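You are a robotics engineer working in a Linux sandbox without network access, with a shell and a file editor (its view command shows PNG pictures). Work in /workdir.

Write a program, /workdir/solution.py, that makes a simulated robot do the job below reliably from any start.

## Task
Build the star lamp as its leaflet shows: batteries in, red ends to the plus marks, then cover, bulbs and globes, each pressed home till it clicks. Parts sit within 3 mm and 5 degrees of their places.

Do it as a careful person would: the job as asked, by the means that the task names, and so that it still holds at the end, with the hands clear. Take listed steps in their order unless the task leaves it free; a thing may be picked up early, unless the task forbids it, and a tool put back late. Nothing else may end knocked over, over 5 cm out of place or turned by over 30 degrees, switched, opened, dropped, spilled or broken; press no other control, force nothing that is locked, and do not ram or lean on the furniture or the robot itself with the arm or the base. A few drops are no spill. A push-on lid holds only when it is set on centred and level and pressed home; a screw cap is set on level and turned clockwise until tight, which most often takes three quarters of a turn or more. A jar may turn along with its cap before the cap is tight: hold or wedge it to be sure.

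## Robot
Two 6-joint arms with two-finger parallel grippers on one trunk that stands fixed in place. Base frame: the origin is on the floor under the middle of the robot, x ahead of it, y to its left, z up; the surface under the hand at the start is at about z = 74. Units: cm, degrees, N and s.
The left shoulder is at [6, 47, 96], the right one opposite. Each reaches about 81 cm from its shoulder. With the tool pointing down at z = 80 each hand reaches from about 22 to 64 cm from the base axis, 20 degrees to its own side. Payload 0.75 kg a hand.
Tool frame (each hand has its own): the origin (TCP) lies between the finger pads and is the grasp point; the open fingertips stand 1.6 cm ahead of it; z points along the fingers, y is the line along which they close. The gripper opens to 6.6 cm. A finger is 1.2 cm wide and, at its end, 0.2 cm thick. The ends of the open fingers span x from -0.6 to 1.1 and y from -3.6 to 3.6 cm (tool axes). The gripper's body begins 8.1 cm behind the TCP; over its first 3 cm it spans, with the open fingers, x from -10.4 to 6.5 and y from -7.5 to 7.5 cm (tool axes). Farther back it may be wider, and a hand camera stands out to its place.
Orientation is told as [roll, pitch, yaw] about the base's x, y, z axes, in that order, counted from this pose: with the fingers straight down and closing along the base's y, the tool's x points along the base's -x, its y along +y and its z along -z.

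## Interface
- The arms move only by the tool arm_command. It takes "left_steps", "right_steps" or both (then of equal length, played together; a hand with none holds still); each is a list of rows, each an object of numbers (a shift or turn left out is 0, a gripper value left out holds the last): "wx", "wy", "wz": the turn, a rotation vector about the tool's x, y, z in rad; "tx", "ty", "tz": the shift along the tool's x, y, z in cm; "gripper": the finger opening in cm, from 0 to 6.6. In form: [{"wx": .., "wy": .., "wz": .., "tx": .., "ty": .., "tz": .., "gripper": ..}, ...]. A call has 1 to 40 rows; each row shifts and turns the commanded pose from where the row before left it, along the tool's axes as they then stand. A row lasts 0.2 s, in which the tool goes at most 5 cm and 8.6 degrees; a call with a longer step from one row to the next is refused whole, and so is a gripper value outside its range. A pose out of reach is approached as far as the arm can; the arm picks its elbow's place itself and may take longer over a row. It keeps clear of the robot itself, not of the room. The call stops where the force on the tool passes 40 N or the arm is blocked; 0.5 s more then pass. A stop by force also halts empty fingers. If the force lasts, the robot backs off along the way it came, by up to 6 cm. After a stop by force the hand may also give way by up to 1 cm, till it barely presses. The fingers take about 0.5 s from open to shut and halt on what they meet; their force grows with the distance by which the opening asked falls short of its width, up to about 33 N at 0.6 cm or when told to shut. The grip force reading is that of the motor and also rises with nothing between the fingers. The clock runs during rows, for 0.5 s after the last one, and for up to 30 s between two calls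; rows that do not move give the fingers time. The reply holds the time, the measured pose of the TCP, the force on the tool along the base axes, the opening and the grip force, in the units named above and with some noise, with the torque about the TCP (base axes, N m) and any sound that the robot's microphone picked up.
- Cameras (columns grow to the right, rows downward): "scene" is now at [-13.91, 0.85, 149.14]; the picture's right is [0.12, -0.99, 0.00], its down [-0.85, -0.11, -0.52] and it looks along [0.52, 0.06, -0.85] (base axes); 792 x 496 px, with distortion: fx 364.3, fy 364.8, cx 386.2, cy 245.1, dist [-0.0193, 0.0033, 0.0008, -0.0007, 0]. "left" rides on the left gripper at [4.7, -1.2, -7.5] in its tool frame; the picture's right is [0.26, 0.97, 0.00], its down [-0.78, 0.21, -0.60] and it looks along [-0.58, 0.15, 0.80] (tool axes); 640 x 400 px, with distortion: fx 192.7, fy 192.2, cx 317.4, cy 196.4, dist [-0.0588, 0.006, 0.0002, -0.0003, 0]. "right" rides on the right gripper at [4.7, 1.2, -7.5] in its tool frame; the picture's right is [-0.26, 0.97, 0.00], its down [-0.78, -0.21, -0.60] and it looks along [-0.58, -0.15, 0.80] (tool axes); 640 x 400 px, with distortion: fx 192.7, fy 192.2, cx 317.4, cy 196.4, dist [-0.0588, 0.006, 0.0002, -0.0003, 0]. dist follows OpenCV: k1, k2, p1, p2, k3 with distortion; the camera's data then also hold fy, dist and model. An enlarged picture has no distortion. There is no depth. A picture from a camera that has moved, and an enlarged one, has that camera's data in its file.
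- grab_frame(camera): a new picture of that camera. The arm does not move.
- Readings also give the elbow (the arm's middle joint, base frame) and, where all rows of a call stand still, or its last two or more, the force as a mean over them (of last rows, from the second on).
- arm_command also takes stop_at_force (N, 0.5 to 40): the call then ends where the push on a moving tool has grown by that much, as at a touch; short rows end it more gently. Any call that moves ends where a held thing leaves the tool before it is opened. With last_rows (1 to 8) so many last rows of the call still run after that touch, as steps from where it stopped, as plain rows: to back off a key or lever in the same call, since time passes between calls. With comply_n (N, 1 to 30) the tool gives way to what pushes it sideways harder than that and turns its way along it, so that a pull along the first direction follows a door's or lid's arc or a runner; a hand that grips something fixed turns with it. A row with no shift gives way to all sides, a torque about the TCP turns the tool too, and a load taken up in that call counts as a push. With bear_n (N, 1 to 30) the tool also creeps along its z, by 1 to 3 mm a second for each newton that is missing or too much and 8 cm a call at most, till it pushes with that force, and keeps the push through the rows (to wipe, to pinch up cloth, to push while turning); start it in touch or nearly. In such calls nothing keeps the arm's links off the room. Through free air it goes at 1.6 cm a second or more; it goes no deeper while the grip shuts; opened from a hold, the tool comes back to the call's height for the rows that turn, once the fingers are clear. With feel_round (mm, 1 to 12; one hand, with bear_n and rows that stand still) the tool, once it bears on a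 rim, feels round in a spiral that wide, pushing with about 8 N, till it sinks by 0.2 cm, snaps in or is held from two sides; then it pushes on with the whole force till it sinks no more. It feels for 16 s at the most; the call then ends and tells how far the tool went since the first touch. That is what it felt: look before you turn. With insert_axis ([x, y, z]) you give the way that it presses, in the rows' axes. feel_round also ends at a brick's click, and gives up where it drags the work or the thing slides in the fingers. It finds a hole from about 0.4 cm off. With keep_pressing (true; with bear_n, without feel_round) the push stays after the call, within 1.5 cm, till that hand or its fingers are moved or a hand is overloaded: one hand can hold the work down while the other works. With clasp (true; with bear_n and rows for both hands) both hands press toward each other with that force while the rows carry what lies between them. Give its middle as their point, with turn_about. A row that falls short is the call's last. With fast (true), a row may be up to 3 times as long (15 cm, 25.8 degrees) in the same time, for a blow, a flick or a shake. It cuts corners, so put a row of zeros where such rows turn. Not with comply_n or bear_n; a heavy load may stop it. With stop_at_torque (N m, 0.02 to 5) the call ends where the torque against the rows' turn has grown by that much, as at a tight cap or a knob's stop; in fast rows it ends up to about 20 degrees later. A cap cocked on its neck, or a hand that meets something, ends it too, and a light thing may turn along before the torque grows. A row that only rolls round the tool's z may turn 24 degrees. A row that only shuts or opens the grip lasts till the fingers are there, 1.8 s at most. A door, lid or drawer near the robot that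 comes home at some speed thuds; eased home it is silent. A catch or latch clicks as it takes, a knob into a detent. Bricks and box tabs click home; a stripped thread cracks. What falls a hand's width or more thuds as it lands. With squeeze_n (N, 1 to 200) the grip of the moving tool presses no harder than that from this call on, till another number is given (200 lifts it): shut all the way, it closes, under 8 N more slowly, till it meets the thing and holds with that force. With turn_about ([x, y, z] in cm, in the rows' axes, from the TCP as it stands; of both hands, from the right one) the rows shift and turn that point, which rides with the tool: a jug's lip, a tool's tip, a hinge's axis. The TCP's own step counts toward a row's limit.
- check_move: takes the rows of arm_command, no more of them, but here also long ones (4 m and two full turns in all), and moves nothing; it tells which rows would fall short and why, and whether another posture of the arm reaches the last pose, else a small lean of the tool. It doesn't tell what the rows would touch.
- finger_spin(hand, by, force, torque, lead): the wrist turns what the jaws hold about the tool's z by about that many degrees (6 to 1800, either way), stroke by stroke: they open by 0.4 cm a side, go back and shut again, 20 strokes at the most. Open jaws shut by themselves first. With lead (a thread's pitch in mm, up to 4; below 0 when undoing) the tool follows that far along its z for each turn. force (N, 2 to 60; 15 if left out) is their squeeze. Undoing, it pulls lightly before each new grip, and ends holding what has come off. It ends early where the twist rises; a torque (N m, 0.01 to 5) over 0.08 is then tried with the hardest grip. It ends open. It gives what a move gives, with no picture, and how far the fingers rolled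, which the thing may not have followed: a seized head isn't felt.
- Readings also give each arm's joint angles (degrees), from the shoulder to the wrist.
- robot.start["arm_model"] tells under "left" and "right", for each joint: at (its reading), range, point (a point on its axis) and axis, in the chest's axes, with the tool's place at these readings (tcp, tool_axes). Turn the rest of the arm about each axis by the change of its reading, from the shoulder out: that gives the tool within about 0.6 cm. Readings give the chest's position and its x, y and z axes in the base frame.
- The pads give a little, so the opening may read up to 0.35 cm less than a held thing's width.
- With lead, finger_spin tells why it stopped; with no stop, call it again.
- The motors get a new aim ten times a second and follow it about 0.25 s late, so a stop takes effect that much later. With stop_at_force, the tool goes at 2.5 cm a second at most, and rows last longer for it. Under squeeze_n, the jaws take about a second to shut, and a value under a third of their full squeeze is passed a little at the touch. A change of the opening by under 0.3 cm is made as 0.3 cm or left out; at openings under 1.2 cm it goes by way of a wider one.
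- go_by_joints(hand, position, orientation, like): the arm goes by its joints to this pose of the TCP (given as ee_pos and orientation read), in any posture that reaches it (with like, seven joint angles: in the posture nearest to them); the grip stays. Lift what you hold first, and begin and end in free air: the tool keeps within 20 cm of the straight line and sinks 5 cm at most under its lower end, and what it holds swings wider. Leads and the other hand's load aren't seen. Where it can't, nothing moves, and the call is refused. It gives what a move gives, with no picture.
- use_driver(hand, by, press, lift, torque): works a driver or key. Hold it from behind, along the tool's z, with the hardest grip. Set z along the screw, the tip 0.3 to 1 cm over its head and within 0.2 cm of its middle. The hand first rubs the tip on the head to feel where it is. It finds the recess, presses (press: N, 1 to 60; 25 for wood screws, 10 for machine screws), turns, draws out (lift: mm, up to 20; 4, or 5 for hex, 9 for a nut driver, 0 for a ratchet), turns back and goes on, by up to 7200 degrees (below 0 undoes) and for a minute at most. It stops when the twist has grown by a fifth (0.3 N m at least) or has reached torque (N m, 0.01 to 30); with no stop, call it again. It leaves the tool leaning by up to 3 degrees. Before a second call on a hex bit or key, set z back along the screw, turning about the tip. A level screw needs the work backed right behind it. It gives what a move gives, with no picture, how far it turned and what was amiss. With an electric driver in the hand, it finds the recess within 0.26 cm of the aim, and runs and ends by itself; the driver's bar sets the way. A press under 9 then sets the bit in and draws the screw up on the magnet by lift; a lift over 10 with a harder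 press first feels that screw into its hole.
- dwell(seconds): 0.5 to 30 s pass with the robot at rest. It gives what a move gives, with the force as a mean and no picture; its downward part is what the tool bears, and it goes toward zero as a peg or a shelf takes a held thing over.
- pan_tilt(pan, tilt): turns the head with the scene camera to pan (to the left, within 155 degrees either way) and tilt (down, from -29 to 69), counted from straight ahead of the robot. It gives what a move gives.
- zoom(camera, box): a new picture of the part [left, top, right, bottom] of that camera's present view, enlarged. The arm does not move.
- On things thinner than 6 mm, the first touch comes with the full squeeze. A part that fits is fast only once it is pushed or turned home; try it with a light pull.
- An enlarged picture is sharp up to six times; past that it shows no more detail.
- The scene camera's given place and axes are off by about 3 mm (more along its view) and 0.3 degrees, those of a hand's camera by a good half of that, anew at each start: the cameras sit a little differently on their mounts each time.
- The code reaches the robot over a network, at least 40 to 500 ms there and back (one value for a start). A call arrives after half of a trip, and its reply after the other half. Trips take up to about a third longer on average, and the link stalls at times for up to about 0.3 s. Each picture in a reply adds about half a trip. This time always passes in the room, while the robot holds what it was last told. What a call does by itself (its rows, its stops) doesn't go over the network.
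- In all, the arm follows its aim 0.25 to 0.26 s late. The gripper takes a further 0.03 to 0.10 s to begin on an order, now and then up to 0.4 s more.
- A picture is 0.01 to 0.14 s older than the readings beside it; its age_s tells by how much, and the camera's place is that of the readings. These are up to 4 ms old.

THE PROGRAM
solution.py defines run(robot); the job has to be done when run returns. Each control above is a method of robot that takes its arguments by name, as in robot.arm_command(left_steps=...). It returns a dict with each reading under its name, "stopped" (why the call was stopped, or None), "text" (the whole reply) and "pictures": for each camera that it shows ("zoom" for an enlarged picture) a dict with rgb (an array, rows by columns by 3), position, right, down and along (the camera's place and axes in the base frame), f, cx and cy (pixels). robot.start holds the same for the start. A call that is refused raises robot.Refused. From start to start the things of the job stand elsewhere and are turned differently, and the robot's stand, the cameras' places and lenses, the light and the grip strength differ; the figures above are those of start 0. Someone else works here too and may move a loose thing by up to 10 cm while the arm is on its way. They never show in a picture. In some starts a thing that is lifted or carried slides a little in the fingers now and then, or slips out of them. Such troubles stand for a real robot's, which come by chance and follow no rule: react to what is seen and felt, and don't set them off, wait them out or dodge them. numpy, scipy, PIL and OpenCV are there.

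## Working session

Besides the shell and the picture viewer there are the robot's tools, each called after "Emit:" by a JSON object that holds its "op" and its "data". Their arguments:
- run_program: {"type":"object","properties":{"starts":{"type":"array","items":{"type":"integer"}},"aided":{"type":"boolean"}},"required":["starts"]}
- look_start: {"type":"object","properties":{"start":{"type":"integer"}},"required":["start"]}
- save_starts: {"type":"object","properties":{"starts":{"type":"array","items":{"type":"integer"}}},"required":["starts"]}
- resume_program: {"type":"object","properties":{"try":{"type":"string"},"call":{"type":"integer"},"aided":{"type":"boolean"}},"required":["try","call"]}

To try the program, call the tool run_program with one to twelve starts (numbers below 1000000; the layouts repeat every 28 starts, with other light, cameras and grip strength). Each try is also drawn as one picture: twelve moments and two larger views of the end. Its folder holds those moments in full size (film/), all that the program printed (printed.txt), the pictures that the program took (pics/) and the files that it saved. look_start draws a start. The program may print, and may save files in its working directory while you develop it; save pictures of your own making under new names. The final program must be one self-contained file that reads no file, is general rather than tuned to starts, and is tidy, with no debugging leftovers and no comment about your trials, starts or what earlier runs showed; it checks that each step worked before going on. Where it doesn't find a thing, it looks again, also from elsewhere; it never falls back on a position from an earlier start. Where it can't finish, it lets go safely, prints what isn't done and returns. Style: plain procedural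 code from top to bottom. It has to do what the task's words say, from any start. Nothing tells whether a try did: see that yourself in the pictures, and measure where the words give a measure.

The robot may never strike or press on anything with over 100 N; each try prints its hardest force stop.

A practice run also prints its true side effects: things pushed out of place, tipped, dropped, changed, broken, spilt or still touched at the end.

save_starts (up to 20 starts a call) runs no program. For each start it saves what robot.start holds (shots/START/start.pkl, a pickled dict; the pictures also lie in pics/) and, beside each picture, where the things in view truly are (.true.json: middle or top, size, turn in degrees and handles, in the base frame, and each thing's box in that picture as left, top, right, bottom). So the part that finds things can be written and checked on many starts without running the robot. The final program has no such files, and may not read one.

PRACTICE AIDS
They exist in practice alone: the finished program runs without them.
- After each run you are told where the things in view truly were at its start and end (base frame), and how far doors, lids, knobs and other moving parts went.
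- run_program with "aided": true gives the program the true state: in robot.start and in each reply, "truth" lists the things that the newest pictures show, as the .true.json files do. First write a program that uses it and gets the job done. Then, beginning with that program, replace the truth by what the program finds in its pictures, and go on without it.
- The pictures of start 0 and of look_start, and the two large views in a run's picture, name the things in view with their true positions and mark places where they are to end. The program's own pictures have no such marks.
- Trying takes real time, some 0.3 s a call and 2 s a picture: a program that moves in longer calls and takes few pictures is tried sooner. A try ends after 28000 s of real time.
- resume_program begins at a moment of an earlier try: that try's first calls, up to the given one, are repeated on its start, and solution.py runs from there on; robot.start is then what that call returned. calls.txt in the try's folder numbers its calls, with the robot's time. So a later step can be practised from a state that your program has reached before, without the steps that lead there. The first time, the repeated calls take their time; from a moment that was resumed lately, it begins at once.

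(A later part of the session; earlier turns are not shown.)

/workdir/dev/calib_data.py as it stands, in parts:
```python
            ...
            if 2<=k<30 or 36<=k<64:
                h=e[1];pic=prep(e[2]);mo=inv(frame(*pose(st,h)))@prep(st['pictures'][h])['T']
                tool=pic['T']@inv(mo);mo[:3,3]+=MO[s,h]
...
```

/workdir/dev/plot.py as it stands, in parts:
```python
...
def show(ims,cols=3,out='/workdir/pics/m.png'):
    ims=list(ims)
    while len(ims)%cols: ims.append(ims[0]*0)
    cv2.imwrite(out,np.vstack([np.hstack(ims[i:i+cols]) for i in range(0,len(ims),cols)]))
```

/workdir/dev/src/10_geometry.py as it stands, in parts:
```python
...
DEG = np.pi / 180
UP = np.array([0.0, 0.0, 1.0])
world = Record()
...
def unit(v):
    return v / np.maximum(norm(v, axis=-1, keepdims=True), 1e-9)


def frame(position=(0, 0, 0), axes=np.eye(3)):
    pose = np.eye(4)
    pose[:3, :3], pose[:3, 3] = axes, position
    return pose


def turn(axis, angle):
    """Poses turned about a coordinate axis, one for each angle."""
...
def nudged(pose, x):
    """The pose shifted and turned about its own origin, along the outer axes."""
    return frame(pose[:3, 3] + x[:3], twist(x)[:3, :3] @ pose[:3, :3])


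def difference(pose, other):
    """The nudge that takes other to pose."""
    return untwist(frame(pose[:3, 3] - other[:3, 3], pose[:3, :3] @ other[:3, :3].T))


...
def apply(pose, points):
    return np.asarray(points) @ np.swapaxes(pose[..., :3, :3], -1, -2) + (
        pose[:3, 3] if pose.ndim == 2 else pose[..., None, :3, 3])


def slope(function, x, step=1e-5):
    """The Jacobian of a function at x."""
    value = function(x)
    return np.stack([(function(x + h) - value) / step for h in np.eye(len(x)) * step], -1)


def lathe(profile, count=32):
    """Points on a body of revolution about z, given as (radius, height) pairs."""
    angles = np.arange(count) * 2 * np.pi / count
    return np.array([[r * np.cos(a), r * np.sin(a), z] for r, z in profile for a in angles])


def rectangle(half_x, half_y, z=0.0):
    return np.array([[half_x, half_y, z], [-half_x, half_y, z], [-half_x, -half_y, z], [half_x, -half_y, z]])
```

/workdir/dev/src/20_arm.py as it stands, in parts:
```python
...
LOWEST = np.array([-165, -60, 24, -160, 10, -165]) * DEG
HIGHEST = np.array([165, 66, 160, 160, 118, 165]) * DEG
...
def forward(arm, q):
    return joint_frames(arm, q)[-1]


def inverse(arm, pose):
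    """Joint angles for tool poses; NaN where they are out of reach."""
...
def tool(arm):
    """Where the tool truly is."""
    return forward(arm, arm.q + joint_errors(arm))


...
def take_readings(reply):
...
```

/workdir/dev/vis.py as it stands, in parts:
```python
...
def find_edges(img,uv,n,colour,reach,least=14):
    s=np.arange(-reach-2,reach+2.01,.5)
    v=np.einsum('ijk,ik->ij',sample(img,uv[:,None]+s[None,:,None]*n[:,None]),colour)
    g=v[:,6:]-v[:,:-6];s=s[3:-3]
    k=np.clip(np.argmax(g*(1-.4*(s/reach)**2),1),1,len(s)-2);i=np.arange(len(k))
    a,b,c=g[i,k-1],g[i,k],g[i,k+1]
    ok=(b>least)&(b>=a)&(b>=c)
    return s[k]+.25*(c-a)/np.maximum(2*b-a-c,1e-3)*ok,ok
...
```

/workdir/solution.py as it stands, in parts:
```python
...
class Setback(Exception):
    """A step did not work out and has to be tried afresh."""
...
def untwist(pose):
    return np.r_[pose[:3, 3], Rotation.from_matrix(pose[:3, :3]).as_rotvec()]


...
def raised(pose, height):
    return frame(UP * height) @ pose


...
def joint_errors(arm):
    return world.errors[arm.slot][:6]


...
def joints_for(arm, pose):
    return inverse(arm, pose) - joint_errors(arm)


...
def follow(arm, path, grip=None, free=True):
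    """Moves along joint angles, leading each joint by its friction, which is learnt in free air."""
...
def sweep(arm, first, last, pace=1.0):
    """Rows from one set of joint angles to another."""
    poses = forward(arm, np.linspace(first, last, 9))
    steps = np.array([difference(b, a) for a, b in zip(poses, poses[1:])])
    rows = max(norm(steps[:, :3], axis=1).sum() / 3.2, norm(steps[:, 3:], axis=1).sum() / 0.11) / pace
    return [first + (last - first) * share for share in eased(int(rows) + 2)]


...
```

Emit:
{"op": "run_program", "data": {"starts": [1,2]}}

```text
start 1: the program ran to its end; ended at 124 s after 120 calls; force stops 0; side effects: none; picture: runs/017_start1/film.png
truly, at the start (base frame, cm): marquee star middle [56.1, 0.0, 76.7], turned -90.0 degrees; green battery middle [40.0, -14.0, 75.6], turned 83.0 degrees; green battery middle [22.9, -8.4, 74.7], turned 10.0 degrees; battery cover middle [49.2, -31.9, 75.9], turned -132.0 degrees; amber bulb middle [35.1, 19.5, 74.6], turned -119.0 degrees; amber bulb middle [40.0, 32.5, 75.5], turned -27.0 degrees; amber bulb middle [42.5, 20.0, 75.5], turned 122.0 degrees; amber bulb middle [49.8, 35.2, 75.5], turned -33.0 degrees; amber bulb middle [50.8, 29.5, 75.5], turned -20.0 degrees; white globe middle [56.8, 23.8, 76.7], turned 163.0 degrees; white globe middle [68.1, 24.0, 76.7], turned -37.0 degrees; white globe middle [56.1, -23.5, 76.7], turned -172.0 degrees; white globe middle [70.6, -29.0, 76.7], turned -170.0 degrees; white globe middle [64.1, -35.8, 76.7], turned 28.0 degrees; star lamp board middle [56.2, 0.0, 74.9], turned -90.0 degrees
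truly, at the end (base frame, cm): marquee star middle [56.1, 0.0, 76.7], turned -90.0 degrees; green battery middle [40.0, -14.0, 75.6], turned 83.0 degrees; green battery middle [22.9, -8.4, 74.7], turned 10.0 degrees; battery cover middle [49.2, -31.9, 75.9], turned -132.0 degrees; amber bulb middle [35.1, 19.5, 74.6], turned -119.0 degrees; amber bulb middle [40.0, 32.5, 75.5], turned -27.0 degrees; amber bulb middle [42.5, 20.0, 75.5], turned 122.0 degrees; amber bulb middle [49.8, 35.2, 75.5], turned -33.0 degrees; amber bulb middle [50.8, 29.5, 75.5], turned -20.0 degrees; white globe middle [56.8, 23.8, 76.7], turned 163.0 degrees; white globe middle [68.1, 24.0, 76.7], turned -37.0 degrees; white globe middle [56.1, -23.5, 76.7], turned -172.0 degrees; white globe middle [70.6, -29.0, 76.7], turned -170.0 degrees; white globe middle [64.1, -35.8, 76.7], turned 28.0 degrees; star lamp board middle [56.2, 0.0, 74.9], turned -90.0 degrees; star lamp leaflet middle [83.3, 0.0, 87.3], turned -90.0 degrees

start 2: the program ran to its end; ended at 123 s after 120 calls; force stops 0; side effects: none; picture: runs/017_start2/film.png
truly, at the start (base frame, cm): marquee star middle [56.1, -5.0, 76.7], turned -90.0 degrees; green battery middle [48.3, -43.4, 75.6], turned -107.0 degrees; green battery middle [34.7, -26.6, 74.7], turned 49.0 degrees; battery cover middle [48.1, -34.9, 75.9], turned -77.0 degrees; amber bulb middle [30.6, -16.9, 74.7], turned 17.0 degrees; amber bulb middle [49.7, 28.2, 75.5], turned -80.0 degrees; amber bulb middle [41.5, 14.4, 75.6], turned 43.0 degrees; amber bulb middle [46.0, 26.4, 75.5], turned -1.0 degrees; amber bulb middle [42.2, 26.4, 75.6], turned 67.0 degrees; white globe middle [64.5, 22.2, 76.7], turned -138.0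 degrees; white globe middle [58.6, 26.2, 76.7], turned 123.0 degrees; white globe middle [64.9, -37.8, 76.7], turned 49.0 degrees; white globe middle [56.6, -41.3, 76.7], turned -71.0 degrees; white globe middle [67.7, -25.4, 76.7], turned -90.0 degrees; star lamp board middle [56.2, -5.0, 74.9], turned -90.0 degrees
truly, at the end (base frame, cm): marquee star middle [56.1, -5.0, 76.7], turned -90.0 degrees; green battery middle [48.3, -43.4, 75.6], turned -107.0 degrees; green battery middle [34.7, -26.6, 74.7], turned 49.0 degrees; battery cover middle [48.1, -34.9, 75.9], turned -77.0 degrees; amber bulb middle [30.6, -16.9, 74.7], turned 17.0 degrees; amber bulb middle [49.7, 28.2, 75.5], turned -80.0 degrees; amber bulb middle [41.5, 14.4, 75.6], turned 43.0 degrees; amber bulb middle [46.0, 26.4, 75.5], turned -1.0 degrees; amber bulb middle [42.2, 26.4, 75.6], turned 67.0 degrees; white globe middle [64.5, 22.2, 76.7], turned -138.0 degrees; white globe middle [58.6, 26.2, 76.7], turned 123.0 degrees; white globe middle [64.9, -37.8, 76.7], turned 49.0 degrees; white globe middle [56.6, -41.3, 76.7], turned -71.0 degrees; white globe middle [67.7, -25.4, 76.7], turned -90.0 degrees; star lamp board middle [56.2, -5.0, 74.9], turned -90.0 degrees; star lamp leaflet middle [83.3, -5.0, 87.3], turned -90.0 degrees
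```

```bash
cd /workdir; python3 -c "
import numpy as np
np.set_printoptions(precision=3,suppress=True,linewidth=170)
d=np.concatenate([np.load(f'runs/017_start{s}/out.npy') for s in(1,2)])
for v in range(3):
    e=d[v::3];l=np.linalg.norm(e[...,:2],axis=-1);print(v,'rms',np.sqrt((l**2).mean(0)),'max',l.max(0))
np.set_printoptions(precision=2)
for e in d[0::3][:6]:
  print('q3 cmd',np.degrees(np.diff(e[:,15])),'meas',np.degrees(np.diff(e[:,9])));print('q4 cmd',np.degrees(np.diff(e[:,16])),'meas',np.degrees(np.diff(e[:,10])),'q0',np.degrees(np.diff(e[:,6])))
"
```

```text
0 rms [0.104 0.103 0.097 0.07  0.069 0.074 0.121 0.088] max [0.163 0.168 0.146 0.108 0.092 0.124 0.201 0.164]
1 rms [0.132 0.109 0.131 0.081 0.132 0.082 0.115 0.127] max [0.207 0.201 0.312 0.133 0.217 0.148 0.219 0.259]
2 rms [0.175 0.096 0.087 0.141 0.11  0.088 0.088 0.107] max [0.387 0.181 0.123 0.243 0.214 0.13  0.108 0.183]
q3 cmd [ 1.03 -0.63 -0.12  0.8  -0.42 -0.66  1.05] meas [ 1.2  -0.16 -1.08  0.79  0.5  -0.77  0.34]
q4 cmd [ 0.56 -0.25 -0.7   0.06  0.43 -0.06 -0.54] meas [ 0.43  0.23 -0.6  -0.34  0.02  0.23 -0.36] q0 [-0.   -0.01  0.1   0.01  0.01 -0.03  0.08]
q3 cmd [-0.03  0.09  0.11  0.49 -0.5   0.07  0.51] meas [-0.02  0.06 -0.2   0.45 -0.06 -0.19  0.35]
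q4 cmd [ 0.6  -0.79 -0.42 -0.11  0.27  0.44 -0.79] meas [ 0.02 -0.14 -0.37 -0.3   0.14  0.46 -0.55] q0 [-0.02 -0.02  0.    0.02 -0.09 -0.01 -0.05]
q3 cmd [-0.63  0.47  0.28  0.14 -0.2  -0.14 -0.05] meas [-0.03 -0.   -0.    0.36 -0.02 -0.09 -0.  ]
q4 cmd [ 0.07  0.04 -0.05 -0.14 -0.07 -0.13 -0.09] meas [-0.04 -0.1  -0.13 -0.25  0.17 -0.12 -0.  ] q0 [-0.15  0.01  0.01 -0.03 -0.    0.01  0.01]
q3 cmd [-0.18  1.43 -0.63 -0.35  0.88 -1.25  2.08] meas [-0.81  1.19  0.01 -0.76  1.26 -2.66  2.91]
q4 cmd [ 1.09  0.5  -0.48 -0.48 -0.03  0.57  0.37] meas [ 0.1   0.65 -0.04 -0.19 -0.19  0.03  0.45] q0 [-0.04  0.01 -0.01  0.    0.01  0.02 -0.01]
q3 cmd [ 0.81 -0.18 -0.03  0.24  0.66  0.25 -0.8 ] meas [ 0.81  0.29 -0.18 -0.23  0.53  0.56 -0.49]
q4 cmd [-0.25  0.06 -0.04 -0.08 -0.09 -0.02  0.37] meas [-0.45  0.04  0.1  -0.14 -0.07 -0.2   0.33] q0 [ 0.04 -0.04 -0.   -0.   -0.01  0.01  0.03]
q3 cmd [ 0.15 -0.11 -0.08  0.    0.05  0.76 -1.  ] meas [ 0.05 -0.06 -0.06 -0.03 -0.33  0.96 -0.81]
q4 cmd [-0.2  -0.16 -0.2  -0.27  0.59  0.34 -0.34] meas [-0.01  0.03 -0.02 -0.62  0.05  0.47 -0.04] q0 [ 0.03  0.02 -0.    0.   -0.01  0.01  0.03]
```

```bash
cd /workdir/dev/src; cat > 30_vision.py <<'E'
# ---------------------------------------------------------------- pictures and edge fitting

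RED, GREEN, BLUE = np.eye(3)
GREY = np.ones(3) / 3
SCENE, STAR = slice(24, 30), slice(30, 36)      # where their errors stand, behind those of the arms


def camera_pose(data):
    axes = np.array([data["right"], data["down"], data["along"]]).T
    return frame(data["position"], Rotation.from_matrix(axes).as_matrix())


def look(arm=None, at=None, span=None):
    """A picture from an arm's camera or the scene camera: whole, or so many cm wide about a point."""
    lens = world.lenses[arm.side if arm else "scene"]
    size = np.array(lens.size, float)
    middle, half = size / 2, size / 2
    if at is not None:
        local = apply(inv(tool(arm) @ arm.mount if arm else lens.pose), at)
        half = half * np.clip(lens.f * span / max(local[2], 1) / size[0], 1 / 6, 1)
        middle = np.clip(pixels(lens, local), half, size - half)
    box = np.r_[middle - half, middle + half].tolist()
    data = take_readings(world.robot.zoom(camera=arm.side if arm else "scene", box=box))["pictures"]["zoom"]
    pose = camera_pose(data)
    return Record(arm=arm, f=data["f"], cx=data["cx"], cy=data["cy"], size=data["rgb"].shape[1::-1],
                  image=cv2.GaussianBlur(data["rgb"].astype(np.float32), (0, 0), 0.8), hidden=[],
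                  pose=inv(arm.read) @ pose if arm else pose, q=arm and arm.q, width=arm and arm.width)


def eye(picture, errors=None):
    """Where the camera truly was."""
    errors = world.errors if errors is None else errors
    if not picture.arm:
        return nudged(picture.pose, errors[SCENE])
    own = errors[picture.arm.slot]
    return forward(picture.arm, picture.q + own[:6]) @ nudged(picture.pose, own[6:])


def eye_in_hand(picture):
    return nudged(picture.pose, world.errors[picture.arm.slot][6:])


def pixels(picture, points):
    return points[..., :2] / np.maximum(points[..., 2:], 0.5) * picture.f + [picture.cx, picture.cy]


def in_view(picture, uv, border=4):
    return ((uv > border) & (uv < np.array(picture.size) - 1 - border)).all(-1)


def colours_at(picture, uv):
    u, v = np.moveaxis(np.atleast_3d(uv.T).T if uv.ndim == 2 else uv, -1, 0).astype(np.float32)
    found = cv2.remap(picture.image, u, v, cv2.INTER_LINEAR, borderMode=cv2.BORDER_REPLICATE)
    return found.reshape(uv.shape[:-1] + (3,))


def on_level(picture, uv, height):
    """The points at that height which these pixels show."""
    pose = eye(picture)
    ray = np.c_[(np.atleast_2d(uv) - [picture.cx, picture.cy]) / picture.f, np.ones(len(np.atleast_2d(uv)))]
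    ray = ray @ pose[:3, :3].T
    return pose[:3, 3] + ray * (np.reshape(height, (-1, 1)) - pose[2, 3]) / np.minimum(ray[:, 2:], -1e-3)


def covered(picture, uv, solid, margin):
    """Which pixels lie on a convex solid, given by points in the camera's frame."""
    hull = cv2.convexHull(pixels(picture, solid).astype(np.float32))[:, 0]
    normals = unit(np.roll(hull, -1, 0) - hull)[:, ::-1] * [1, -1]
    return (uv @ normals.T - (hull * normals).sum(1)).max(1) < margin


def outline(picture, pose, solid, colour):
    """Edge points round a convex solid: places, outward normals, and the colour that rises outward."""
    uv = pixels(picture, apply(pose, solid))
    hull = cv2.convexHull(uv.astype(np.float32), returnPoints=False)[:, 0]
    hull = np.r_[hull, hull[0]]
    sides = np.diff(uv[hull], axis=0)
    along = np.r_[0, np.cumsum(norm(sides, axis=1))]
    count = int(np.clip(along[-1] / 5, 14, 80))
    at = (np.arange(count) + 0.5) / count * along[-1]
    points = np.stack([np.interp(at, along, solid[hull, axis]) for axis in range(3)], 1)
    normals = unit(sides[np.searchsorted(along, at) - 1])[:, ::-1] * [1, -1]
    return points, normals, np.tile(colour, (count, 1))


def segment(picture, pose, first, last, side, colour):
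    """Edge points along a straight edge, across which the colour rises toward that side."""
    ends = apply(pose, [first, last])
    count = int(np.clip(norm(np.subtract(*pixels(picture, ends))) / 7, 2, 24))
    plane = np.cross(*ends)
    normal = unit(plane[:2]) * np.sign(plane @ pose[:3, :3] @ side)
    points = first + np.outer((np.arange(count) + 0.8) / (count + 0.6), last - first)
    return points, np.tile(normal, (count, 1)), np.tile(colour, (count, 1))


def joined(edges):
    return [np.concatenate(column) for column in zip(*edges)]


def only(edges, wanted):
    return [column[wanted] for column in edges]


def find_edges(picture, uv, normals, colours, reach):
    """How far along each normal the colour rises most, and whether that is an edge at all."""
    steps = np.arange(-reach - 2, reach + 2.01, 0.5)
    values = np.einsum("ijk,ik->ij", colours_at(picture, uv[:, None] + steps[:, None] * normals[:, None]), colours)
    rise, steps = values[:, 6:] - values[:, :-6], steps[3:-3]
    best = np.clip(np.argmax(rise * (1 - 0.4 * (steps / reach) ** 2), 1), 1, len(steps) - 2)
    before, peak, after = (rise[np.arange(len(best)), best + shift] for shift in (-1, 0, 1))
    found = (peak > 12) & (peak >= before) & (peak >= after)
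    return steps[best] + 0.25 * (after - before) / np.maximum(2 * peak - before - after, 1e-3) * found, found


def fit(views, edges, place, spread, reach, start=None):
    """Fits a model's edges to pictures.

    views are (picture, camera pose) pairs; place(x) gives the model's pose, with x = 0 expected
    within the covariance spread; reach is how many pixels off the edges may be at first.
    """
    x = np.zeros(len(spread)) if start is None else np.array(start, float)
    prior = inv(spread)
    reaches = [reach * 0.7 ** step for step in range(9) if reach * 0.7 ** step > 3.5] + [3, 3]
    for reach in np.round(reaches):
        matches, expected = [], 0
        for picture, camera in views:
            inward = inv(camera)
            pose = inward @ place(x)
            model = edges(picture, pose)
            local = apply(pose, model[0])
            uv = pixels(picture, local)
            shown = in_view(picture, uv) & (local[:, 2] > 1)
            for solid in picture.hidden:
                shown &= ~covered(picture, uv, solid, 2 + picture.f / 150)
            if shown.any():
                points, normals, colours, uv = only(list(model) + [uv], shown)
                offsets, found = find_edges(picture, uv, normals, colours, reach)
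                matches.append([picture, inward] + only([points, normals, uv + normals * offsets[:, None]], found))
                expected += shown.sum()

        def misses(x):
            pose = place(x)
            return np.concatenate([[]] + [((pixels(picture, apply(inward @ pose, points)) - seen) * normals).sum(1)
                                          for picture, inward, points, normals, seen in matches])

        miss, gradient, step = misses(x), slope(misses, x), np.zeros(len(x))
        for share in (0.6, 0.36, 0.24, 0.18, 0.15):
            scale = max(reach * share, 1.0)
            weights = 1 / (1 + ((miss + gradient @ step) / scale) ** 2) ** 2 / max(scale, 2) ** 2
            certainty = gradient.T @ (gradient * weights[:, None]) + prior
            step = np.linalg.solve(certainty, -gradient.T @ (weights * miss) - prior @ x)
        x = x + step
    good = np.sum(np.abs(miss + gradient @ step) < 1.5)
    return Record(x=x, pose=place(x), spread=inv(certainty), count=good, share=good / max(expected, 10))


def variances(*deviations):
    return np.diag(np.hstack(deviations) ** 2)


E
cat > 35_shapes.py <<'E'
# ---------------------------------------------------------------- shapes

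# The star's frame lies in the middle of its top face, x toward a tip.
STAR_HEIGHT, RIM_HEIGHT, SOCKET_HEIGHT = 2.7, 0.53, 0.99
SPOKES = turn(2, np.arange(10) * 36 * DEG)[:, :3, 0]
CORNERS = SPOKES * np.tile([12.5, 6.214], 5)[:, None]
FLANKS = unit(np.cross(np.roll(CORNERS, -1, 0) - CORNERS, UP))
FACE = CORNERS * (1 - 0.323 / (FLANKS[0] @ CORNERS[0]))
SOCKETS = SPOKES[::2] * 7.95
SOCKET = lathe([(0.9, 0), (0.9, 0.825), (0.735, SOCKET_HEIGHT)])
BAY = rectangle(3.065, 2.618)
BOARD, BOARD_HEIGHT = rectangle(17, 40), 0.9


def finger_section(z, width):
    """The corners of the finger on the tool's +y side, at that place along it."""
    back = 1.6 - z
    inner, outer = width / 2 + min(0.107 * back, 0.4), width / 2 + 0.18 + 0.478 * back
    return [[x, y, z] for x in (-0.135 - 0.375 * back, 0.865 + 0.183 * back) for y in (inner, outer)]


def fingers(width, base=-6.0):
    finger = np.array(finger_section(1.6, width) + finger_section(base, width))
    return [finger, finger * [1, -1, 1]]


def hide_fingers(picture):
    picture.hidden += [apply(inv(eye_in_hand(picture)), finger) for finger in fingers(picture.width)]
    return picture


def finger_edges(picture, pose):
    edges = joined([outline(picture, pose, finger, GREY) for finger in fingers(picture.width, -0.4)])
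    return only(edges, edges[0][:, 2] > -0.2)


def star_edges(picture, pose):
    """The rim's two sides, the bay's mouth and the sockets, as far as they are still bare."""
    viewer, edges = inv(pose)[:3, 3], []
    for i, flank in enumerate(FLANKS):
        ends = [i, (i + 1) % 10]
        inner = FACE[ends] + UP * RIM_HEIGHT * ((viewer - FACE[i]) @ flank > 0)
        edges.append(segment(picture, pose, *inner, -flank, BLUE))
        if (viewer - CORNERS[i]) @ flank < 0:
            edges.append(segment(picture, pose, *(CORNERS[ends] + UP * RIM_HEIGHT), flank, BLUE))
    if not world.filled["cover"]:
        edges += [segment(picture, pose, BAY[i], BAY[i - 1], BAY[i] + BAY[i - 1], GREEN) for i in range(4)]
    edges = joined(edges)
    for socket in SOCKETS:
        uv = pixels(picture, apply(pose, edges[0]))
        edges = only(edges, ~covered(picture, uv, apply(pose, SOCKET + socket), 3))
    return joined([edges] + [outline(picture, pose, SOCKET + socket, GREEN)
                             for i, socket in enumerate(SOCKETS) if i not in world.filled["globe"]])


E
cd /workdir; cat dev/src/[123]*.py > /tmp/lib.py; cat > /tmp/a.py <<'E'
exec(open('/tmp/lib.py').read())
import pickle
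st=pickle.load(open('shots/0/start.pkl','rb'))
def ori(az,tilt,roll): return turn(2,az*DEG)@turn(1,(180-tilt)*DEG)@turn(2,roll*DEG)
rng=np.random.default_rng(0)
side='left';arm=Record(side=side,slot=slice(0,12),shoulder=np.array([6,47,96.]))
R=frame(st[side+'_ee_pos'],Rotation.from_euler('xyz',st[side+'_orientation'],degrees=True).as_matrix()@np.diag([-1,1,-1]))
M=inv(R)@camera_pose(st['pictures'][side]);print(M.round(3))
star=frame([6+68,47,77.6]);lens=Record(f=192.7,cx=320,cy=200,size=(640,400))
C=[]
while len(C)<1500:
    T=frame([6+rng.uniform(35,64),47+rng.uniform(-14,14),rng.uniform(88,100)])@ori(rng.uniform(-90,90),rng.uniform(0,55),rng.uniform(-180,180))
    q=inverse(arm,T)
    if not((q>LOWEST+.1)&(q<HIGHEST-.1)).all() or abs(q[5])>2.4 or abs(q[3])>2: continue
    ok=True
    for d in(-5,0,8):
        loc=apply(inv(T@M),apply(star,CORNERS)+[d,0,0]);ok&=in_view(lens,pixels(lens,loc),15).mean()>.85 and loc[:,2].min()>3
    e=(T@M)[:3,3]-star[:3,3]
    if not ok or norm(e)>32 or e[2]/norm(e)<.6 or apply(T,[[-10.6,0,-8.5],[6.5,0,-7],[0,7.5,-7],[0,-7.5,-7]])[:,2].min()<88: continue
    cam=lambda x:forward(arm,q+x[:6])@nudged(M,x[6:12])
    H=slope(lambda x:difference(cam(np.zeros(18))@inv(cam(x))@nudged(star,x[12:]),star),np.zeros(18))
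    G=slope(lambda x:difference(nudged(T@M,x)@inv(T@M)@star,star),np.zeros(6));N=G@variances([.05]*3,[.15*DEG]*3)@G.T
    C.append((q,H.T@inv(N)@H))
Wk=[]
while len(Wk)<300:
    T=frame([6+rng.uniform(30,70),47,76])@ori(rng.uniform(-180,180),rng.uniform(0,50),rng.choice([0,180]));q=inverse(arm,T)
    if ((q>LOWEST)&(q<HIGHEST)).all(): Wk.append(slope(lambda x:difference(forward(arm,q+x[:6]),T),np.zeros(18))*np.array([1,1,2,10,10,10])[:,None])
Q=np.mean([J.T@J for J in Wk],0)
I0=inv(variances([2.5*DEG]*6,[.05]*3,[.2*DEG]*3,[.5,.5,.5],[.1*DEG]*2,[.3*DEG]))
for n in(3,4,5,6):
    sel=list(range(n))
    for it in range(4):
        for k in range(n):
            base=I0+sum(C[i][1] for j,i in enumerate(sel) if j!=k)
            c=[np.trace(Q@inv(base+I)) for q,I in C];sel[k]=int(np.argmin(c))
    P=inv(I0+sum(C[i][1] for i in sel));print(n,np.sqrt(min(c)),np.sqrt(np.mean([np.diag(J@P@J.T) for J in Wk],0)).round(3))
    for i in sorted(sel,key=lambda i:C[i][0][5]): print('  ',np.degrees(C[i][0]).round().astype(int).tolist(),(forward(arm,C[i][0])[:3,3]-[6,47,0]).round())
E
python3 /tmp/a.py
```

```text
[[ 0.257 -0.775 -0.577  4.712]
 [ 0.966  0.207  0.154 -1.155]
 [ 0.    -0.597  0.802 -7.488]
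 [ 0.     0.     0.     1.   ]]
3 0.32734380072240826 [0.079 0.21  0.23  0.02  0.027 0.055]
   [20, 24, 98, -65, 27, -76] [55. 11. 92.]
   [17, 60, 33, -39, 95, 31] [58.  4. 89.]
   [-27, 33, 83, 56, 65, 78] [ 53. -10.  92.]
4 0.30025460085067196 [0.066 0.203 0.202 0.017 0.025 0.054]
   [20, 24, 98, -65, 27, -76] [55. 11. 92.]
   [-16, 16, 106, 66, 34, -1] [52. -4. 94.]
   [17, 60, 33, -39, 95, 31] [58.  4. 89.]
   [-23, 43, 62, 54, 59, 123] [ 62. -11.  94.]
5 0.2924662555184091 [0.057 0.201 0.196 0.015 0.023 0.053]
   [-20, 30, 80, 37, 41, -110] [ 58. -13.  93.]
   [11, 21, 113, -114, 18, -102] [53.  5. 89.]
   [23, 59, 31, -45, 95, -27] [58. 10. 92.]
   [16, 18, 104, -57, 39, 4] [51.  3. 93.]
   [-26, 54, 38, 49, 86, 80] [ 59. -12.  94.]
6 0.28046903795451733 [0.057 0.2   0.179 0.015 0.022 0.053]
   [-19, 42, 51, 42, 67, -122] [62. -9. 99.]
   [20, 24, 98, -65, 27, -76] [55. 11. 92.]
   [25, 43, 58, -54, 65, -48] [61. 12. 96.]
   [-16, 16, 106, 66, 34, -1] [52. -4. 94.]
   [17, 60, 33, -39, 95, 31] [58.  4. 89.]
   [-26, 54, 38, 49, 86, 80] [ 59. -12.  94.]
```

```bash
cd /workdir/dev/src; cat > 50_terrain.py <<'E'
# ---------------------------------------------------------------- keeping clear

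CELL, ORIGIN, CELLS = 0.2, np.array([0.0, -70.0]), (500, 700)
MARGINS = (0.0, 0.2, 0.4, 0.8, 1.6)
BODY = np.array([[x, y, -7.3] for x in (-3, 0, 3) for y in np.linspace(-7.5, 7.5, 9)]
                + [[x, y, z] for x in (4.8, 6.5) for y in (-3.3, -1.1, 1.1, 3.3) for z in (-7.2, -10)]
                + [[x, y, -8.3] for x in (-5, -7, -9, -10.6) for y in (-2.2, 0, 2.2)]
                + [[x, y, -12] for x in (-10.6, -3, 3) for y in ((-2.2, 2.2) if x < -3 else (-7.5, 7.5))])


def hand_points(width):
    """Points on the gripper, and how much room each of them should have."""
    finger = np.array([point for z in (1.6, 1.1, 0.5, -0.3, -1.2, -2.2, -3.4, -4.6, -6) for point in finger_section(z, width)])
    points = np.vstack([finger, finger * [1, -1, 1], BODY])
    return points, np.interp(points[:, 2], [-7, 1.6], [0.9, 0.3])


def surface_height(points):
    """The height of table or board under these points."""
    on_board = (np.abs(apply(inv(world.board), points)[..., :2]) < BOARD[0, :2]).all(-1)
    return world.board[2, 3] - BOARD_HEIGHT * ~on_board


def paint(heights, corners, top):
    cells = np.round((np.asarray(corners)[:, :2] - ORIGIN) / CELL).astype(np.int32)[:, ::-1]
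    mask = cv2.fillPoly(np.zeros(CELLS, np.uint8), [np.ascontiguousarray(cells)], 1)
    np.maximum(heights, np.float32(top), out=heights, where=mask > 0)


def paint_solid(heights, points):
    paint(heights, cv2.convexHull(points[:, :2].astype(np.float32))[:, 0], points[:, 2].max())


def terrain(without=(), star=True):
    """Height maps of everything on the table, grown sideways by each of the margins."""
    heights = np.full(CELLS, world.board[2, 3] - BOARD_HEIGHT, np.float32)
    paint_solid(heights, apply(world.board, BOARD))
    paint_solid(heights, apply(world.board @ frame((41, 0, 26)), rectangle(20, 22)))      # the leaflet
    for solid in world.fixtures:
        paint_solid(heights, solid)
    if star:
        paint(heights, apply(world.star, CORNERS), world.star[2, 3])
        for i in range(10):
            rim = np.vstack([CORNERS[[i, i - 1]], FACE[[i, i - 1]]]) + UP * RIM_HEIGHT
            paint_solid(heights, apply(world.star, rim))
        for socket in SOCKETS:
            paint_solid(heights, apply(world.star, SOCKET + socket))
    for part in world.parts + (fitted_parts() if star else []):
        if not any(part is other for other in without):
            for solid in part.kind.solids:
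                paint_solid(heights, apply(part.pose, solid))
    sizes = [2 * round(margin / CELL) + 1 for margin in MARGINS]
    return np.stack([cv2.dilate(heights, cv2.getStructuringElement(cv2.MORPH_ELLIPSE, (n, n))) for n in sizes], -1)


def headroom(maps, points):
    cells = np.clip(np.nan_to_num((points[..., :2] - ORIGIN) / CELL + 0.5).astype(int), 0, np.array(CELLS) - 1)
    return points[..., 2:] - maps[cells[..., 0], cells[..., 1]]


def clearance(maps, points):
    """About how far each point is from the nearest thing; below 0 inside it."""
    return np.minimum(headroom(maps, points), MARGINS).max(-1)


def travel(arm, goal, grip=None, pace=1.0):
    """Goes to these joint angles, with the shoulder lifting the hand just clear of what lies between."""
    points = hand_points(max(arm.width, grip or 0))[0]
    if arm.held:
        points = np.vstack([points, apply(arm.held.in_hand, arm.held.kind.solids[0])])
    maps, path = terrain(), np.array([arm.q] + sweep(arm, arm.q, goal, pace))
    lift, rows = np.zeros(len(path)), np.arange(len(path))
    shoulder = np.eye(6)[1]
    for _ in range(4):
        poses = forward(arm, path - np.outer(lift, shoulder) + joint_errors(arm))
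        lack = np.maximum(2.0 - headroom(maps, apply(poses, points))[..., -1].min(1), 0)
        lift += lack / np.maximum(norm(poses[:, :2, 3] - arm.shoulder[:2], axis=1), 30)
        lift = (lift - 0.025 * np.abs(rows[:, None] - rows)).max(1)
    high = path - np.outer(lift, shoulder)
    rise = sweep(arm, path[0], high[0], 0.5) if lift[0] > 0.02 else []
    fall = sweep(arm, high[-1], goal, 0.5) if lift[-1] > 0.002 else []
    follow(arm, rise + list(high[1:]) + fall, grip)


def park(arm):
    if not arm.parked:
        travel(arm, np.array([8, -8, 98, 0, 75, 0]) * DEG * arm.mirror)
        arm.parked = True


def use(arm):
    """Makes room for this arm."""
    for other in world.arms:
        if other is not arm:
            park(other)
    arm.parked = False


E
cat > 60_star.py <<'E'
# ---------------------------------------------------------------- the star, and calibrating on it

VIEWING = np.array([[20, 24, 98, -65, 27, -76], [17, 60, 33, -39, 95, 31],
                    [-16, 16, 106, 66, 34, -1], [-23, 43, 62, 54, 59, 123]]) * DEG


def doubt_star(shift, angle):
    world.doubt[STAR, STAR] += variances(shift, shift, 0, 0, 0, angle)


def see_star(picture, needed=0.5):
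    """Fits the star to a picture, and learns from it about the arm, the camera and the star's place.

    Returns the star's pose in the camera's frame, or None if it is not there.
    """
    camera, star = eye(picture), world.star
    hidden = picture.hidden + [apply(inv(camera) @ part.pose, solid) for part in fitted_parts()
                               for solid in part.kind.solids if part.kind.name != "battery"]
    picture = Record(**{**vars(picture), "hidden": hidden})
    effect = slope(lambda x: difference(camera @ inv(eye(picture, world.errors + x)) @ nudged(star, x[STAR]), star),
                   np.zeros(len(world.errors)))
    lever = slope(lambda x: difference(nudged(camera, x) @ inv(camera) @ star, star), np.zeros(6))
    wobble = variances([0.06] * 3, [0.2 * DEG] * 3) * (1 if picture.arm else 0.03)
    spread = effect @ world.doubt @ effect.T + lever @ wobble @ lever.T
    values, axes = np.linalg.eigh(spread * np.outer(*[[1, 1, 1, 10, 10, 10]] * 2))
    strides = [axes[:, k] * np.sqrt(values[k]) / [1, 1, 1, 10, 10, 10] for k in (5, 4, 3)]
    reach = np.clip(2.5 * np.sqrt(values[5]) * picture.f / norm(star[:3, 3] - camera[:3, 3]), 8, 28)
    best = None
    for start in [None] + [stride * size for size in (1, -1, 2, -2) for stride in strides]:
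        result = fit([(picture, camera)], star_edges, lambda x: nudged(star, x), 4 * spread, reach, start)
        best = result if best is None or result.count > best.count else best
        if best.share > 0.8:
            break
    if best.share < needed or best.count < 40:
        return None
    gain = world.doubt @ effect.T @ inv(spread)
    learnt = inv(inv(best.spread) + 0.75 * inv(spread))
    world.errors += gain @ best.x
    world.doubt -= gain @ (spread - learnt) @ gain.T
    world.star, world.errors[STAR] = nudged(star, world.errors[STAR]), 0
    world.board[2, 3] = world.star[2, 3] - STAR_HEIGHT
    return inv(camera) @ best.pose


def blobs(mask, least):
    """The pixels of each patch of a mask that has at least that many, largest first."""
    count, labels, stats, _ = cv2.connectedComponentsWithStats(mask.astype(np.uint8))
    patches = []
    for i in sorted(range(1, count), key=lambda i: -stats[i, 4]):
        left, top, width, height, area = stats[i]
        if area >= least:
            patches.append(np.argwhere(labels[top:top + height, left:left + width] == i)[:, ::-1] + [left, top])
    return patches


def find_star():
    """Looks all over the table for the star, with both arms out of the way."""
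    for arm in world.arms:
        park(arm)
    height = world.board[2, 3] + STAR_HEIGHT
    wide = look(at=(48, 0, height), span=110)
    red, green, blue = np.moveaxis(wide.image, -1, 0)
    for patch in blobs((red > 1.06 * green) & (blue > 0.97 * green) & (red > 130), 300)[:3]:
        middle = on_level(wide, patch, height).mean(0)
        picture, best = look(at=middle, span=45), None
        for angles in (np.arange(-30, 37, 12), np.arange(5) * 72):
            base = best.pose if best else frame(middle)
            for pose in base @ turn(2, angles * DEG):
                result = fit([(picture, eye(picture))], star_edges, lambda x: nudged(pose, np.r_[x[:3], 0, 0, x[3]]),
                             variances(2, 2, 0.3, 0.2), 24)
                best = result if best is None or result.count > best.count else best
        if best.share > 0.6:
            world.star = frame(np.r_[best.pose[:2, 3], height], best.pose[:3, :3])
            doubt_star(1.5, 3 * DEG)
            if see_star(picture) is not None:
                return
    raise Setback("the star is not to be seen")


def find_fingers(arm):
    """Learns where the camera sits from how it sees its own fingertips."""
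    picture = look(arm, tool(arm)[:3, 3] + tool(arm)[:3, 2], 11)
    result = fit([(picture, eye_in_hand(picture))], finger_edges, frame, variances([0.3] * 3), 24)
    if result.share > 0.6:
        shift = slice(arm.slot.start + 6, arm.slot.start + 9)
        world.errors[shift] -= result.x
        world.doubt[shift, shift] = variances([0.05] * 3)


def calibrate(arm):
    """Views the star from several postures, which shows how far the joints' readings are off."""
    use(arm)
    views = 0
    for attempt, posture in enumerate(np.vstack([VIEWING, VIEWING])):
        way = world.star[:2, 3] - arm.shoulder[:2]
        travel(arm, posture * arm.mirror + np.eye(6)[0] * np.arctan2(way[1], way[0]), 4.0)
        if attempt == 0:
            find_fingers(arm)
        if see_star(hide_fingers(look(arm)), 0.6) is not None:
            views += 1
        else:
            find_star()
            use(arm)
        if views == len(VIEWING):
            return
    raise Setback(f"the {arm.side} camera does not make out the star")


def wake(robot):
    world.robot, world.clicks, world.parts, world.fixtures = robot, 0, [], []
    world.filled = {"battery": [], "cover": [], "bulb": [], "globe": []}
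    world.board = frame((60, 0, 74 + BOARD_HEIGHT))
    world.star = raised(world.board, STAR_HEIGHT)
    own = [2.5 * DEG] * 6 + [0.2] * 3 + [0.2 * DEG] * 3
    world.errors = np.zeros(36)
    world.doubt = variances(own, own, [0.4] * 3, [0.35 * DEG] * 3, 0, 0, 0.25, 0.05 * DEG, 0.05 * DEG, 0)
    world.arms = [Record(side=side, slot=slice(12 * i, 12 * i + 12), mirror=np.array([sign, 1, 1, sign, 1, sign]),
                         shoulder=np.add(robot.start["chest position"], robot.start["arm_model"][side]["point"][1]),
                         bias=np.zeros(6), held=None, parked=False)
                  for i, (side, sign) in enumerate((("left", 1), ("right", -1)))]
    take_readings(robot.start)
    world.lenses = {name: Record(f=data["f"], cx=data["cx"], cy=data["cy"], size=data["rgb"].shape[1::-1],
                                 pose=camera_pose(data)) for name, data in robot.start["pictures"].items()}
    for arm in world.arms:
        arm.aim, arm.mount = arm.q, inv(arm.read) @ world.lenses[arm.side].pose
    robot.pan_tilt(pan=0, tilt=45)
    world.lenses["scene"].pose = camera_pose(robot.grab_frame(camera="scene")["pictures"]["scene"])


E
cat > /workdir/dev/hooks.py <<'E'
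import pickle,time,copy
np.set_printoptions(precision=2,suppress=True,linewidth=170)
LOG=open('log.txt','w');PICS=[]
def note(*a):
    print('%5.0f'%getattr(world,'t',0),*a,file=LOG,flush=True)
_take=take_readings
def take_readings(reply):
    world.t=reply['time_s'];world.reply=reply
    extra={k:v for k,v in reply.items() if 'sound' in k or 'hear' in k}
    if reply['stopped'] or extra or 'click' in reply['text'].lower(): note('!!',reply['stopped'],extra,[l for l in reply['text'].split('\n') if not l.startswith(('left_','right_','chest','head','time','left joints','right joints'))])
    return _take(reply)
_look=look
def look(arm=None,at=None,span=None):
    p=_look(arm,at,span);rgb=world.reply['pictures']['zoom']['rgb'];p.n=len(PICS);PICS.append(0)
    cv2.imwrite('p%03d.png'%p.n,rgb[...,::-1])
    pickle.dump(dict({k:v for k,v in vars(p).items() if k not in('image','arm')},side=arm and arm.side,errors=world.errors.copy(),eye=eye(p),star=world.star,board=world.board,truth=world.reply.get('truth'),t=world.t),open('p%03d.pkl'%p.n,'wb'))
    return p
_fit=fit
def fit(views,edges,place,spread,reach,start=None):
    r=_fit(views,edges,place,spread,reach,start);world.last=r;return r
_see_star=see_star
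def see_star(picture,needed=0.5):
    t=time.process_time();r=_see_star(picture,needed);l=world.last
    note('star p%d'%picture.n,'ok' if r is not None else 'FAIL','%d %.2f'%(l.count,l.share),l.x[:3],l.x[3:]/DEG,'->',untwist(world.star)/[1,1,1,DEG,DEG,DEG],'cpu %.1f'%(time.process_time()-t))
    return r
def ori(az,tilt,roll): return turn(2,az*DEG)@turn(1,(180-tilt)*DEG)@turn(2,roll*DEG)
E
cat > /tmp/t.py <<'E'
def fitted_parts(): return []
def run(robot):
    wake(robot);find_star()
    truth=[]
    for y in(-33,0,33):
        for x in(36,62): look(at=(x,y,75),span=36)
    look(at=(48,0,75),span=110);truth=world.reply['truth'];pickle.dump(truth,open('truth.pkl','wb'))
    for a in world.arms:
        calibrate(a);note(a.side,world.errors[a.slot]/([DEG]*6+[1]*3+[DEG]*3))
    note('scene',world.errors[SCENE]/[1,1,1,DEG,DEG,DEG])
    truth=truth['things'] if isinstance(truth,dict) else truth
    for name,i,tilts in [('battery',1,(10,)),('cover',1,(15,)),('globe',1,(10,40)),('bulb',0,(-42,48))]:
        a=world.arms[i];use(a)
        t=min([t for t in truth if name in t['name'] and (name!='battery' or 'green' in t['name'])],key=lambda t:norm(t['centre'][:2]-a.shoulder[:2]))
        c=np.array(t['centre']);az=np.degrees(np.arctan2(*(c-a.shoulder)[1::-1]))
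        for tl in tilts:
            T=frame(c+[0,0,5])@ori(az+(25 if tl<0 else 0),abs(tl),155*(tl<0));q=joints_for(a,T)
            if not (np.abs(q)<170*DEG).all(): T=frame(c+[0,0,5])@ori(az+25,abs(tl),0);q=joints_for(a,T)
            if not (np.abs(q)<170*DEG).all(): continue
            travel(a,q,6.0);p=look(a,c,14);note(name,'p',p.n,t)
E
cd /workdir; cat dev/src/[12356]*.py dev/hooks.py /tmp/t.py > solution.py
```

```text
(no output)
```

Emit:
{"op": "run_program", "data": {"starts": [2], "aided": true}}

```text
start 2: the program crashed; ended at 9 s after 5 calls; force stops 0; side effects: none; picture: runs/018_start2/film.png
truly, at the start (base frame, cm): marquee star middle [56.1, -5.0, 76.7], turned -90.0 degrees; green battery middle [48.3, -43.4, 75.6], turned -107.0 degrees; green battery middle [34.7, -26.6, 74.7], turned 49.0 degrees; battery cover middle [48.1, -34.9, 75.9], turned -77.0 degrees; amber bulb middle [30.6, -16.9, 74.7], turned 17.0 degrees; amber bulb middle [49.7, 28.2, 75.5], turned -80.0 degrees; amber bulb middle [41.5, 14.4, 75.6], turned 43.0 degrees; amber bulb middle [46.0, 26.4, 75.5], turned -1.0 degrees; amber bulb middle [42.2, 26.4, 75.6], turned 67.0 degrees; white globe middle [64.5, 22.2, 76.7], turned -138.0 degrees; white globe middle [58.6, 26.2, 76.7], turned 123.0 degrees; white globe middle [64.9, -37.8, 76.7], turned 49.0 degrees; white globe middle [56.6, -41.3, 76.7], turned -71.0 degrees; white globe middle [67.7, -25.4, 76.7], turned -90.0 degrees; star lamp board middle [56.2, -5.0, 74.9], turned -90.0 degrees
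truly, at the end (base frame, cm): marquee star middle [56.1, -5.0, 76.7], turned -90.0 degrees; green battery middle [48.3, -43.4, 75.6], turned -107.0 degrees; green battery middle [34.7, -26.6, 74.7], turned 49.0 degrees; battery cover middle [48.1, -34.9, 75.9], turned -77.0 degrees; amber bulb middle [30.6, -16.9, 74.7], turned 17.0 degrees; amber bulb middle [49.7, 28.2, 75.5], turned -80.0 degrees; amber bulb middle [41.5, 14.4, 75.6], turned 43.0 degrees; amber bulb middle [46.0, 26.4, 75.5], turned -1.0 degrees; amber bulb middle [42.2, 26.4, 75.6], turned 67.0 degrees; white globe middle [64.5, 22.2, 76.7], turned -138.0 degrees; white globe middle [58.6, 26.2, 76.7], turned 123.0 degrees; white globe middle [64.9, -37.8, 76.7], turned 49.0 degrees; white globe middle [56.6, -41.3, 76.7], turned -71.0 degrees; white globe middle [67.7, -25.4, 76.7], turned -90.0 degrees
Traceback (most recent call last):
  File "solution.py", line 699, in run
    wake(robot);find_star()
                ~~~~~~~~~^^
  File "solution.py", line 602, in find_star
    wide = look(at=(48, 0, height), span=110)
  File "solution.py", line 684, in look
    p=_look(arm,at,span);rgb=world.reply['pictures']['zoom']['rgb'];p.n=len(PICS);PICS.append(0)
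  File "solution.py", line 251, in look
    data = take_readings(world.robot.zoom(camera=arm.side if arm else "scene", box=box))["pictures"]["zoom"]
           ~~~~~~~~~~~~~^^^^^^^^^^^^^^^^^^^^^^^^^^^^^^^^^^^^^^^^^^^^^^^^^^^^^^^^^^^^^^^^
  File "solution.py", line 678, in take_readings
    world.t=reply['time_s'];world.reply=reply
            ~~~~~^^^^^^^^^^
KeyError: 'time_s'
```

```bash
cd /workdir; cut -c1-230 runs/018_start2/log.txt
```

```text
(no output)
```

```bash
cd /workdir; cat runs/018_start2/calls.txt | cut -c1-200; cat runs/006_start0/pics/006_zoom.json; cat runs/006_start0/pics/005_right.json; python3 - <<'E'
import pickle,numpy as np
L=pickle.load(open('/workdir/runs/007_start0/log.pkl','rb'))
e=[x for x in L if x[0]=='pic'][0][2];print({k:(np.array(v).tolist() if k!='rgb' else v.shape) for k,v in e.items()})
E
```

```text
1 1.2 s pan_tilt
2 1.3 s grab_frame
3 5.2 s arm_command
4 8.2 s arm_command
5 8.5 s zoom
{"position": [53.79, -0.62, 101.24], "right": [0.7428, -0.6667, 0.0615], "down": [-0.6647, -0.7454, -0.0506], "along": [0.0796, -0.0032, -0.9968], "f": 924.0, "cx": 359.1, "cy": 200.9, "age_s": 0.04}{"position": [53.78, -0.63, 101.23], "right": [0.7429, -0.6665, 0.0616], "down": [-0.6647, -0.7455, -0.0501], "along": [0.0793, -0.0037, -0.9969], "f": 192.7, "cx": 317.4, "cy": 196.4, "fy": 192.2, "dist": [-0.0588, 0.006, 0.0002, -0.0003, 0], "model": "radial", "age_s": 0.041}{'position': [-12.58, 0.01, 150.88], 'right': [0.0013, -1.0, 0.0], 'down': [-0.7085, -0.001, -0.7057], 'along': [0.7057, 0.0009, -0.7085], 'f': 364.3, 'cx': 386.2, 'cy': 245.1, 'fy': 364.8, 'dist': [-0.0193, 0.0033, 0.0008, -0.0007, 0.0], 'model': 'radial', 'age_s': 0.034, 'rgb': (496, 792, 3)}
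```

```bash
cd /workdir; cat runs/004_start0/pics/003_scene.json; echo; cat runs/004_start0/pics/011_zoom.json; echo; python3 - <<'E'
exec(open('/tmp/lib.py').read())
import pickle
for side in('left','right'):
  M=[]
  for s in range(30):
    st=pickle.load(open(f'shots/{s}/start.pkl','rb'))
    R=frame(st[side+'_ee_pos'],Rotation.from_euler('xyz',st[side+'_orientation'],degrees=True).as_matrix()@np.diag([-1,1,-1]))
    M.append(np.r_[untwist(inv(R)@camera_pose(st['pictures'][side])),st['pictures'][side]['f'],st['pictures']['scene']['f']])
  print(np.mean(M,0).round(4),np.std(M,0).round(4))
E
```

```text
{"position": [-12.57, -0.0, 150.91], "right": [0.0003, -1.0, 0.0], "down": [-0.7064, -0.0002, -0.7078], "along": [0.7078, 0.0002, -0.7064], "f": 364.3, "cx": 386.2, "cy": 245.1, "fy": 364.8, "dist": [-0.0193, 0.0033, 0.0008, -0.0007, 0], "model": "radial", "age_s": 0.044}
{"position": [-12.57, -0.0, 150.91], "right": [0.0003, -1.0, 0.0], "down": [-0.7064, -0.0002, -0.7078], "along": [0.7078, 0.0002, -0.7064], "f": 1959.8, "cx": 916.0, "cy": -22.5, "age_s": 0.05}
[  4.7352  -1.2469  -7.4908  -0.544   -0.4186   1.2643 192.7    379.8933] [4.42000e-02 5.49000e-02 2.29000e-02 1.10000e-03 9.00000e-04 9.00000e-04
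 0.00000e+00 2.81432e+01]
[  4.7193   1.2538  -7.5317  -0.4482  -0.5824   1.7593 192.7    379.8933] [2.09000e-02 2.70000e-02 1.57000e-02 1.00000e-03 1.40000e-03 9.00000e-04
 0.00000e+00 2.81432e+01]
```

```bash
cd /workdir; python3 - <<'E'
exec(open('/tmp/lib.py').read())
import pickle
def rd(st,side): return frame(st[side+'_ee_pos'],Rotation.from_euler('xyz',st[side+'_orientation'],degrees=True).as_matrix()@np.diag([-1,1,-1]))
for s in(0,1):
  L=pickle.load(open(f'/workdir/runs/007_start{s}/log.pkl','rb'));st=pickle.load(open(f'shots/{s}/start.pkl','rb'))
  for side in('left','right'):
    M=[]
    for e in L:
        if e[0]=='go': r=e[4]
        elif e[1]==side: M.append(untwist(inv(rd(r,side))@camera_pose(e[2])))
    print(np.mean(M,0).round(4),np.std(M,0).round(4),untwist(inv(rd(st,side))@camera_pose(st['pictures'][side])).round(4))
E
```

```text
[ 4.7237 -1.2459 -7.5198 -0.5439 -0.4181  1.2629] [0.0673 0.0737 0.0311 0.0008 0.0009 0.0005] [ 4.7123 -1.1547 -7.4876 -0.5443 -0.4183  1.2628]
[ 4.7095  1.2476 -7.5183 -0.4485 -0.5819  1.7575] [0.019  0.0201 0.0116 0.0008 0.0007 0.0006] [ 4.7135  1.2524 -7.5304 -0.4497 -0.5819  1.7572]
[ 4.7025 -1.2561 -7.4835 -0.5435 -0.4184  1.2646] [0.0636 0.0511 0.0193 0.0007 0.0009 0.0006] [ 4.7425 -1.2882 -7.5234 -0.5431 -0.4182  1.2651]
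[ 4.7144  1.2567 -7.5398 -0.4484 -0.5825  1.7598] [0.0261 0.0297 0.0199 0.0007 0.0007 0.0006] [ 4.7525  1.2113 -7.5201 -0.4491 -0.5812  1.7592]
```

```bash
cd /workdir; python3 - <<'E'
exec(open('/tmp/lib.py').read())
import pickle
np.set_printoptions(precision=3,suppress=True,linewidth=170)
def rd(st,side): return frame(st[side+'_ee_pos'],Rotation.from_euler('xyz',st[side+'_orientation'],degrees=True).as_matrix()@np.diag([-1,1,-1]))
for s in(0,1):
  L=pickle.load(open(f'/workdir/runs/007_start{s}/log.pkl','rb'));st=pickle.load(open(f'shots/{s}/start.pkl','rb'))
  for side in('left','right'):
    A=[];b=[];dj=[]
    for e in L:
        if e[0]=='go': r=e[4]
        elif e[1]==side:
            R=rd(r,side);A.append(np.c_[R[:3,:3],np.eye(3)]);b.append(e[2]['position']-R[:3,3])
            arm=Record(shoulder=np.array([6,47 if side=='left' else -47,96.]))
            q=np.array(r[side+'_joint angles'])[[0,1,3,4,5,6]]*DEG*[-1,1,1,1,1,-1]
            dj.append((inverse(arm,R)-q)/DEG)
    x,*_=np.linalg.lstsq(np.vstack(A),np.hstack(b),rcond=None);res=(np.vstack(A)@x-np.hstack(b)).reshape(-1,3)
    print(side,x,res.std(0),np.mean(dj,0),np.std(dj,0))
E
```

```text
left [ 4.716 -1.246 -7.542 -0.004  0.087 -0.057] [0.014 0.015 0.014] [ -0.011  -0.002   0.02  -18.918  -0.024  -0.051] [ 0.034  0.049  0.068 57.668  0.082  0.085]
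right [ 4.716  1.249 -7.542  0.006  0.025 -0.018] [0.012 0.015 0.012] [ 81.827   0.006  -0.012   0.009  -0.008 -59.711] [ 24.952   0.044   0.057   0.08    0.069 153.162]
left [ 4.716 -1.254 -7.545 -0.044 -0.07  -0.06 ] [0.016 0.016 0.009] [  0.004   0.003   0.003 -11.264  -0.008  -0.044] [ 0.032  0.052  0.087 51.315  0.081  0.113]
right [ 4.707  1.248 -7.545 -0.022 -0.025 -0.016] [0.017 0.014 0.016] [ 78.653   0.01   -0.003   0.024  -0.015 -77.96 ] [ 17.943   0.04    0.065   0.067   0.061 159.12 ]
```

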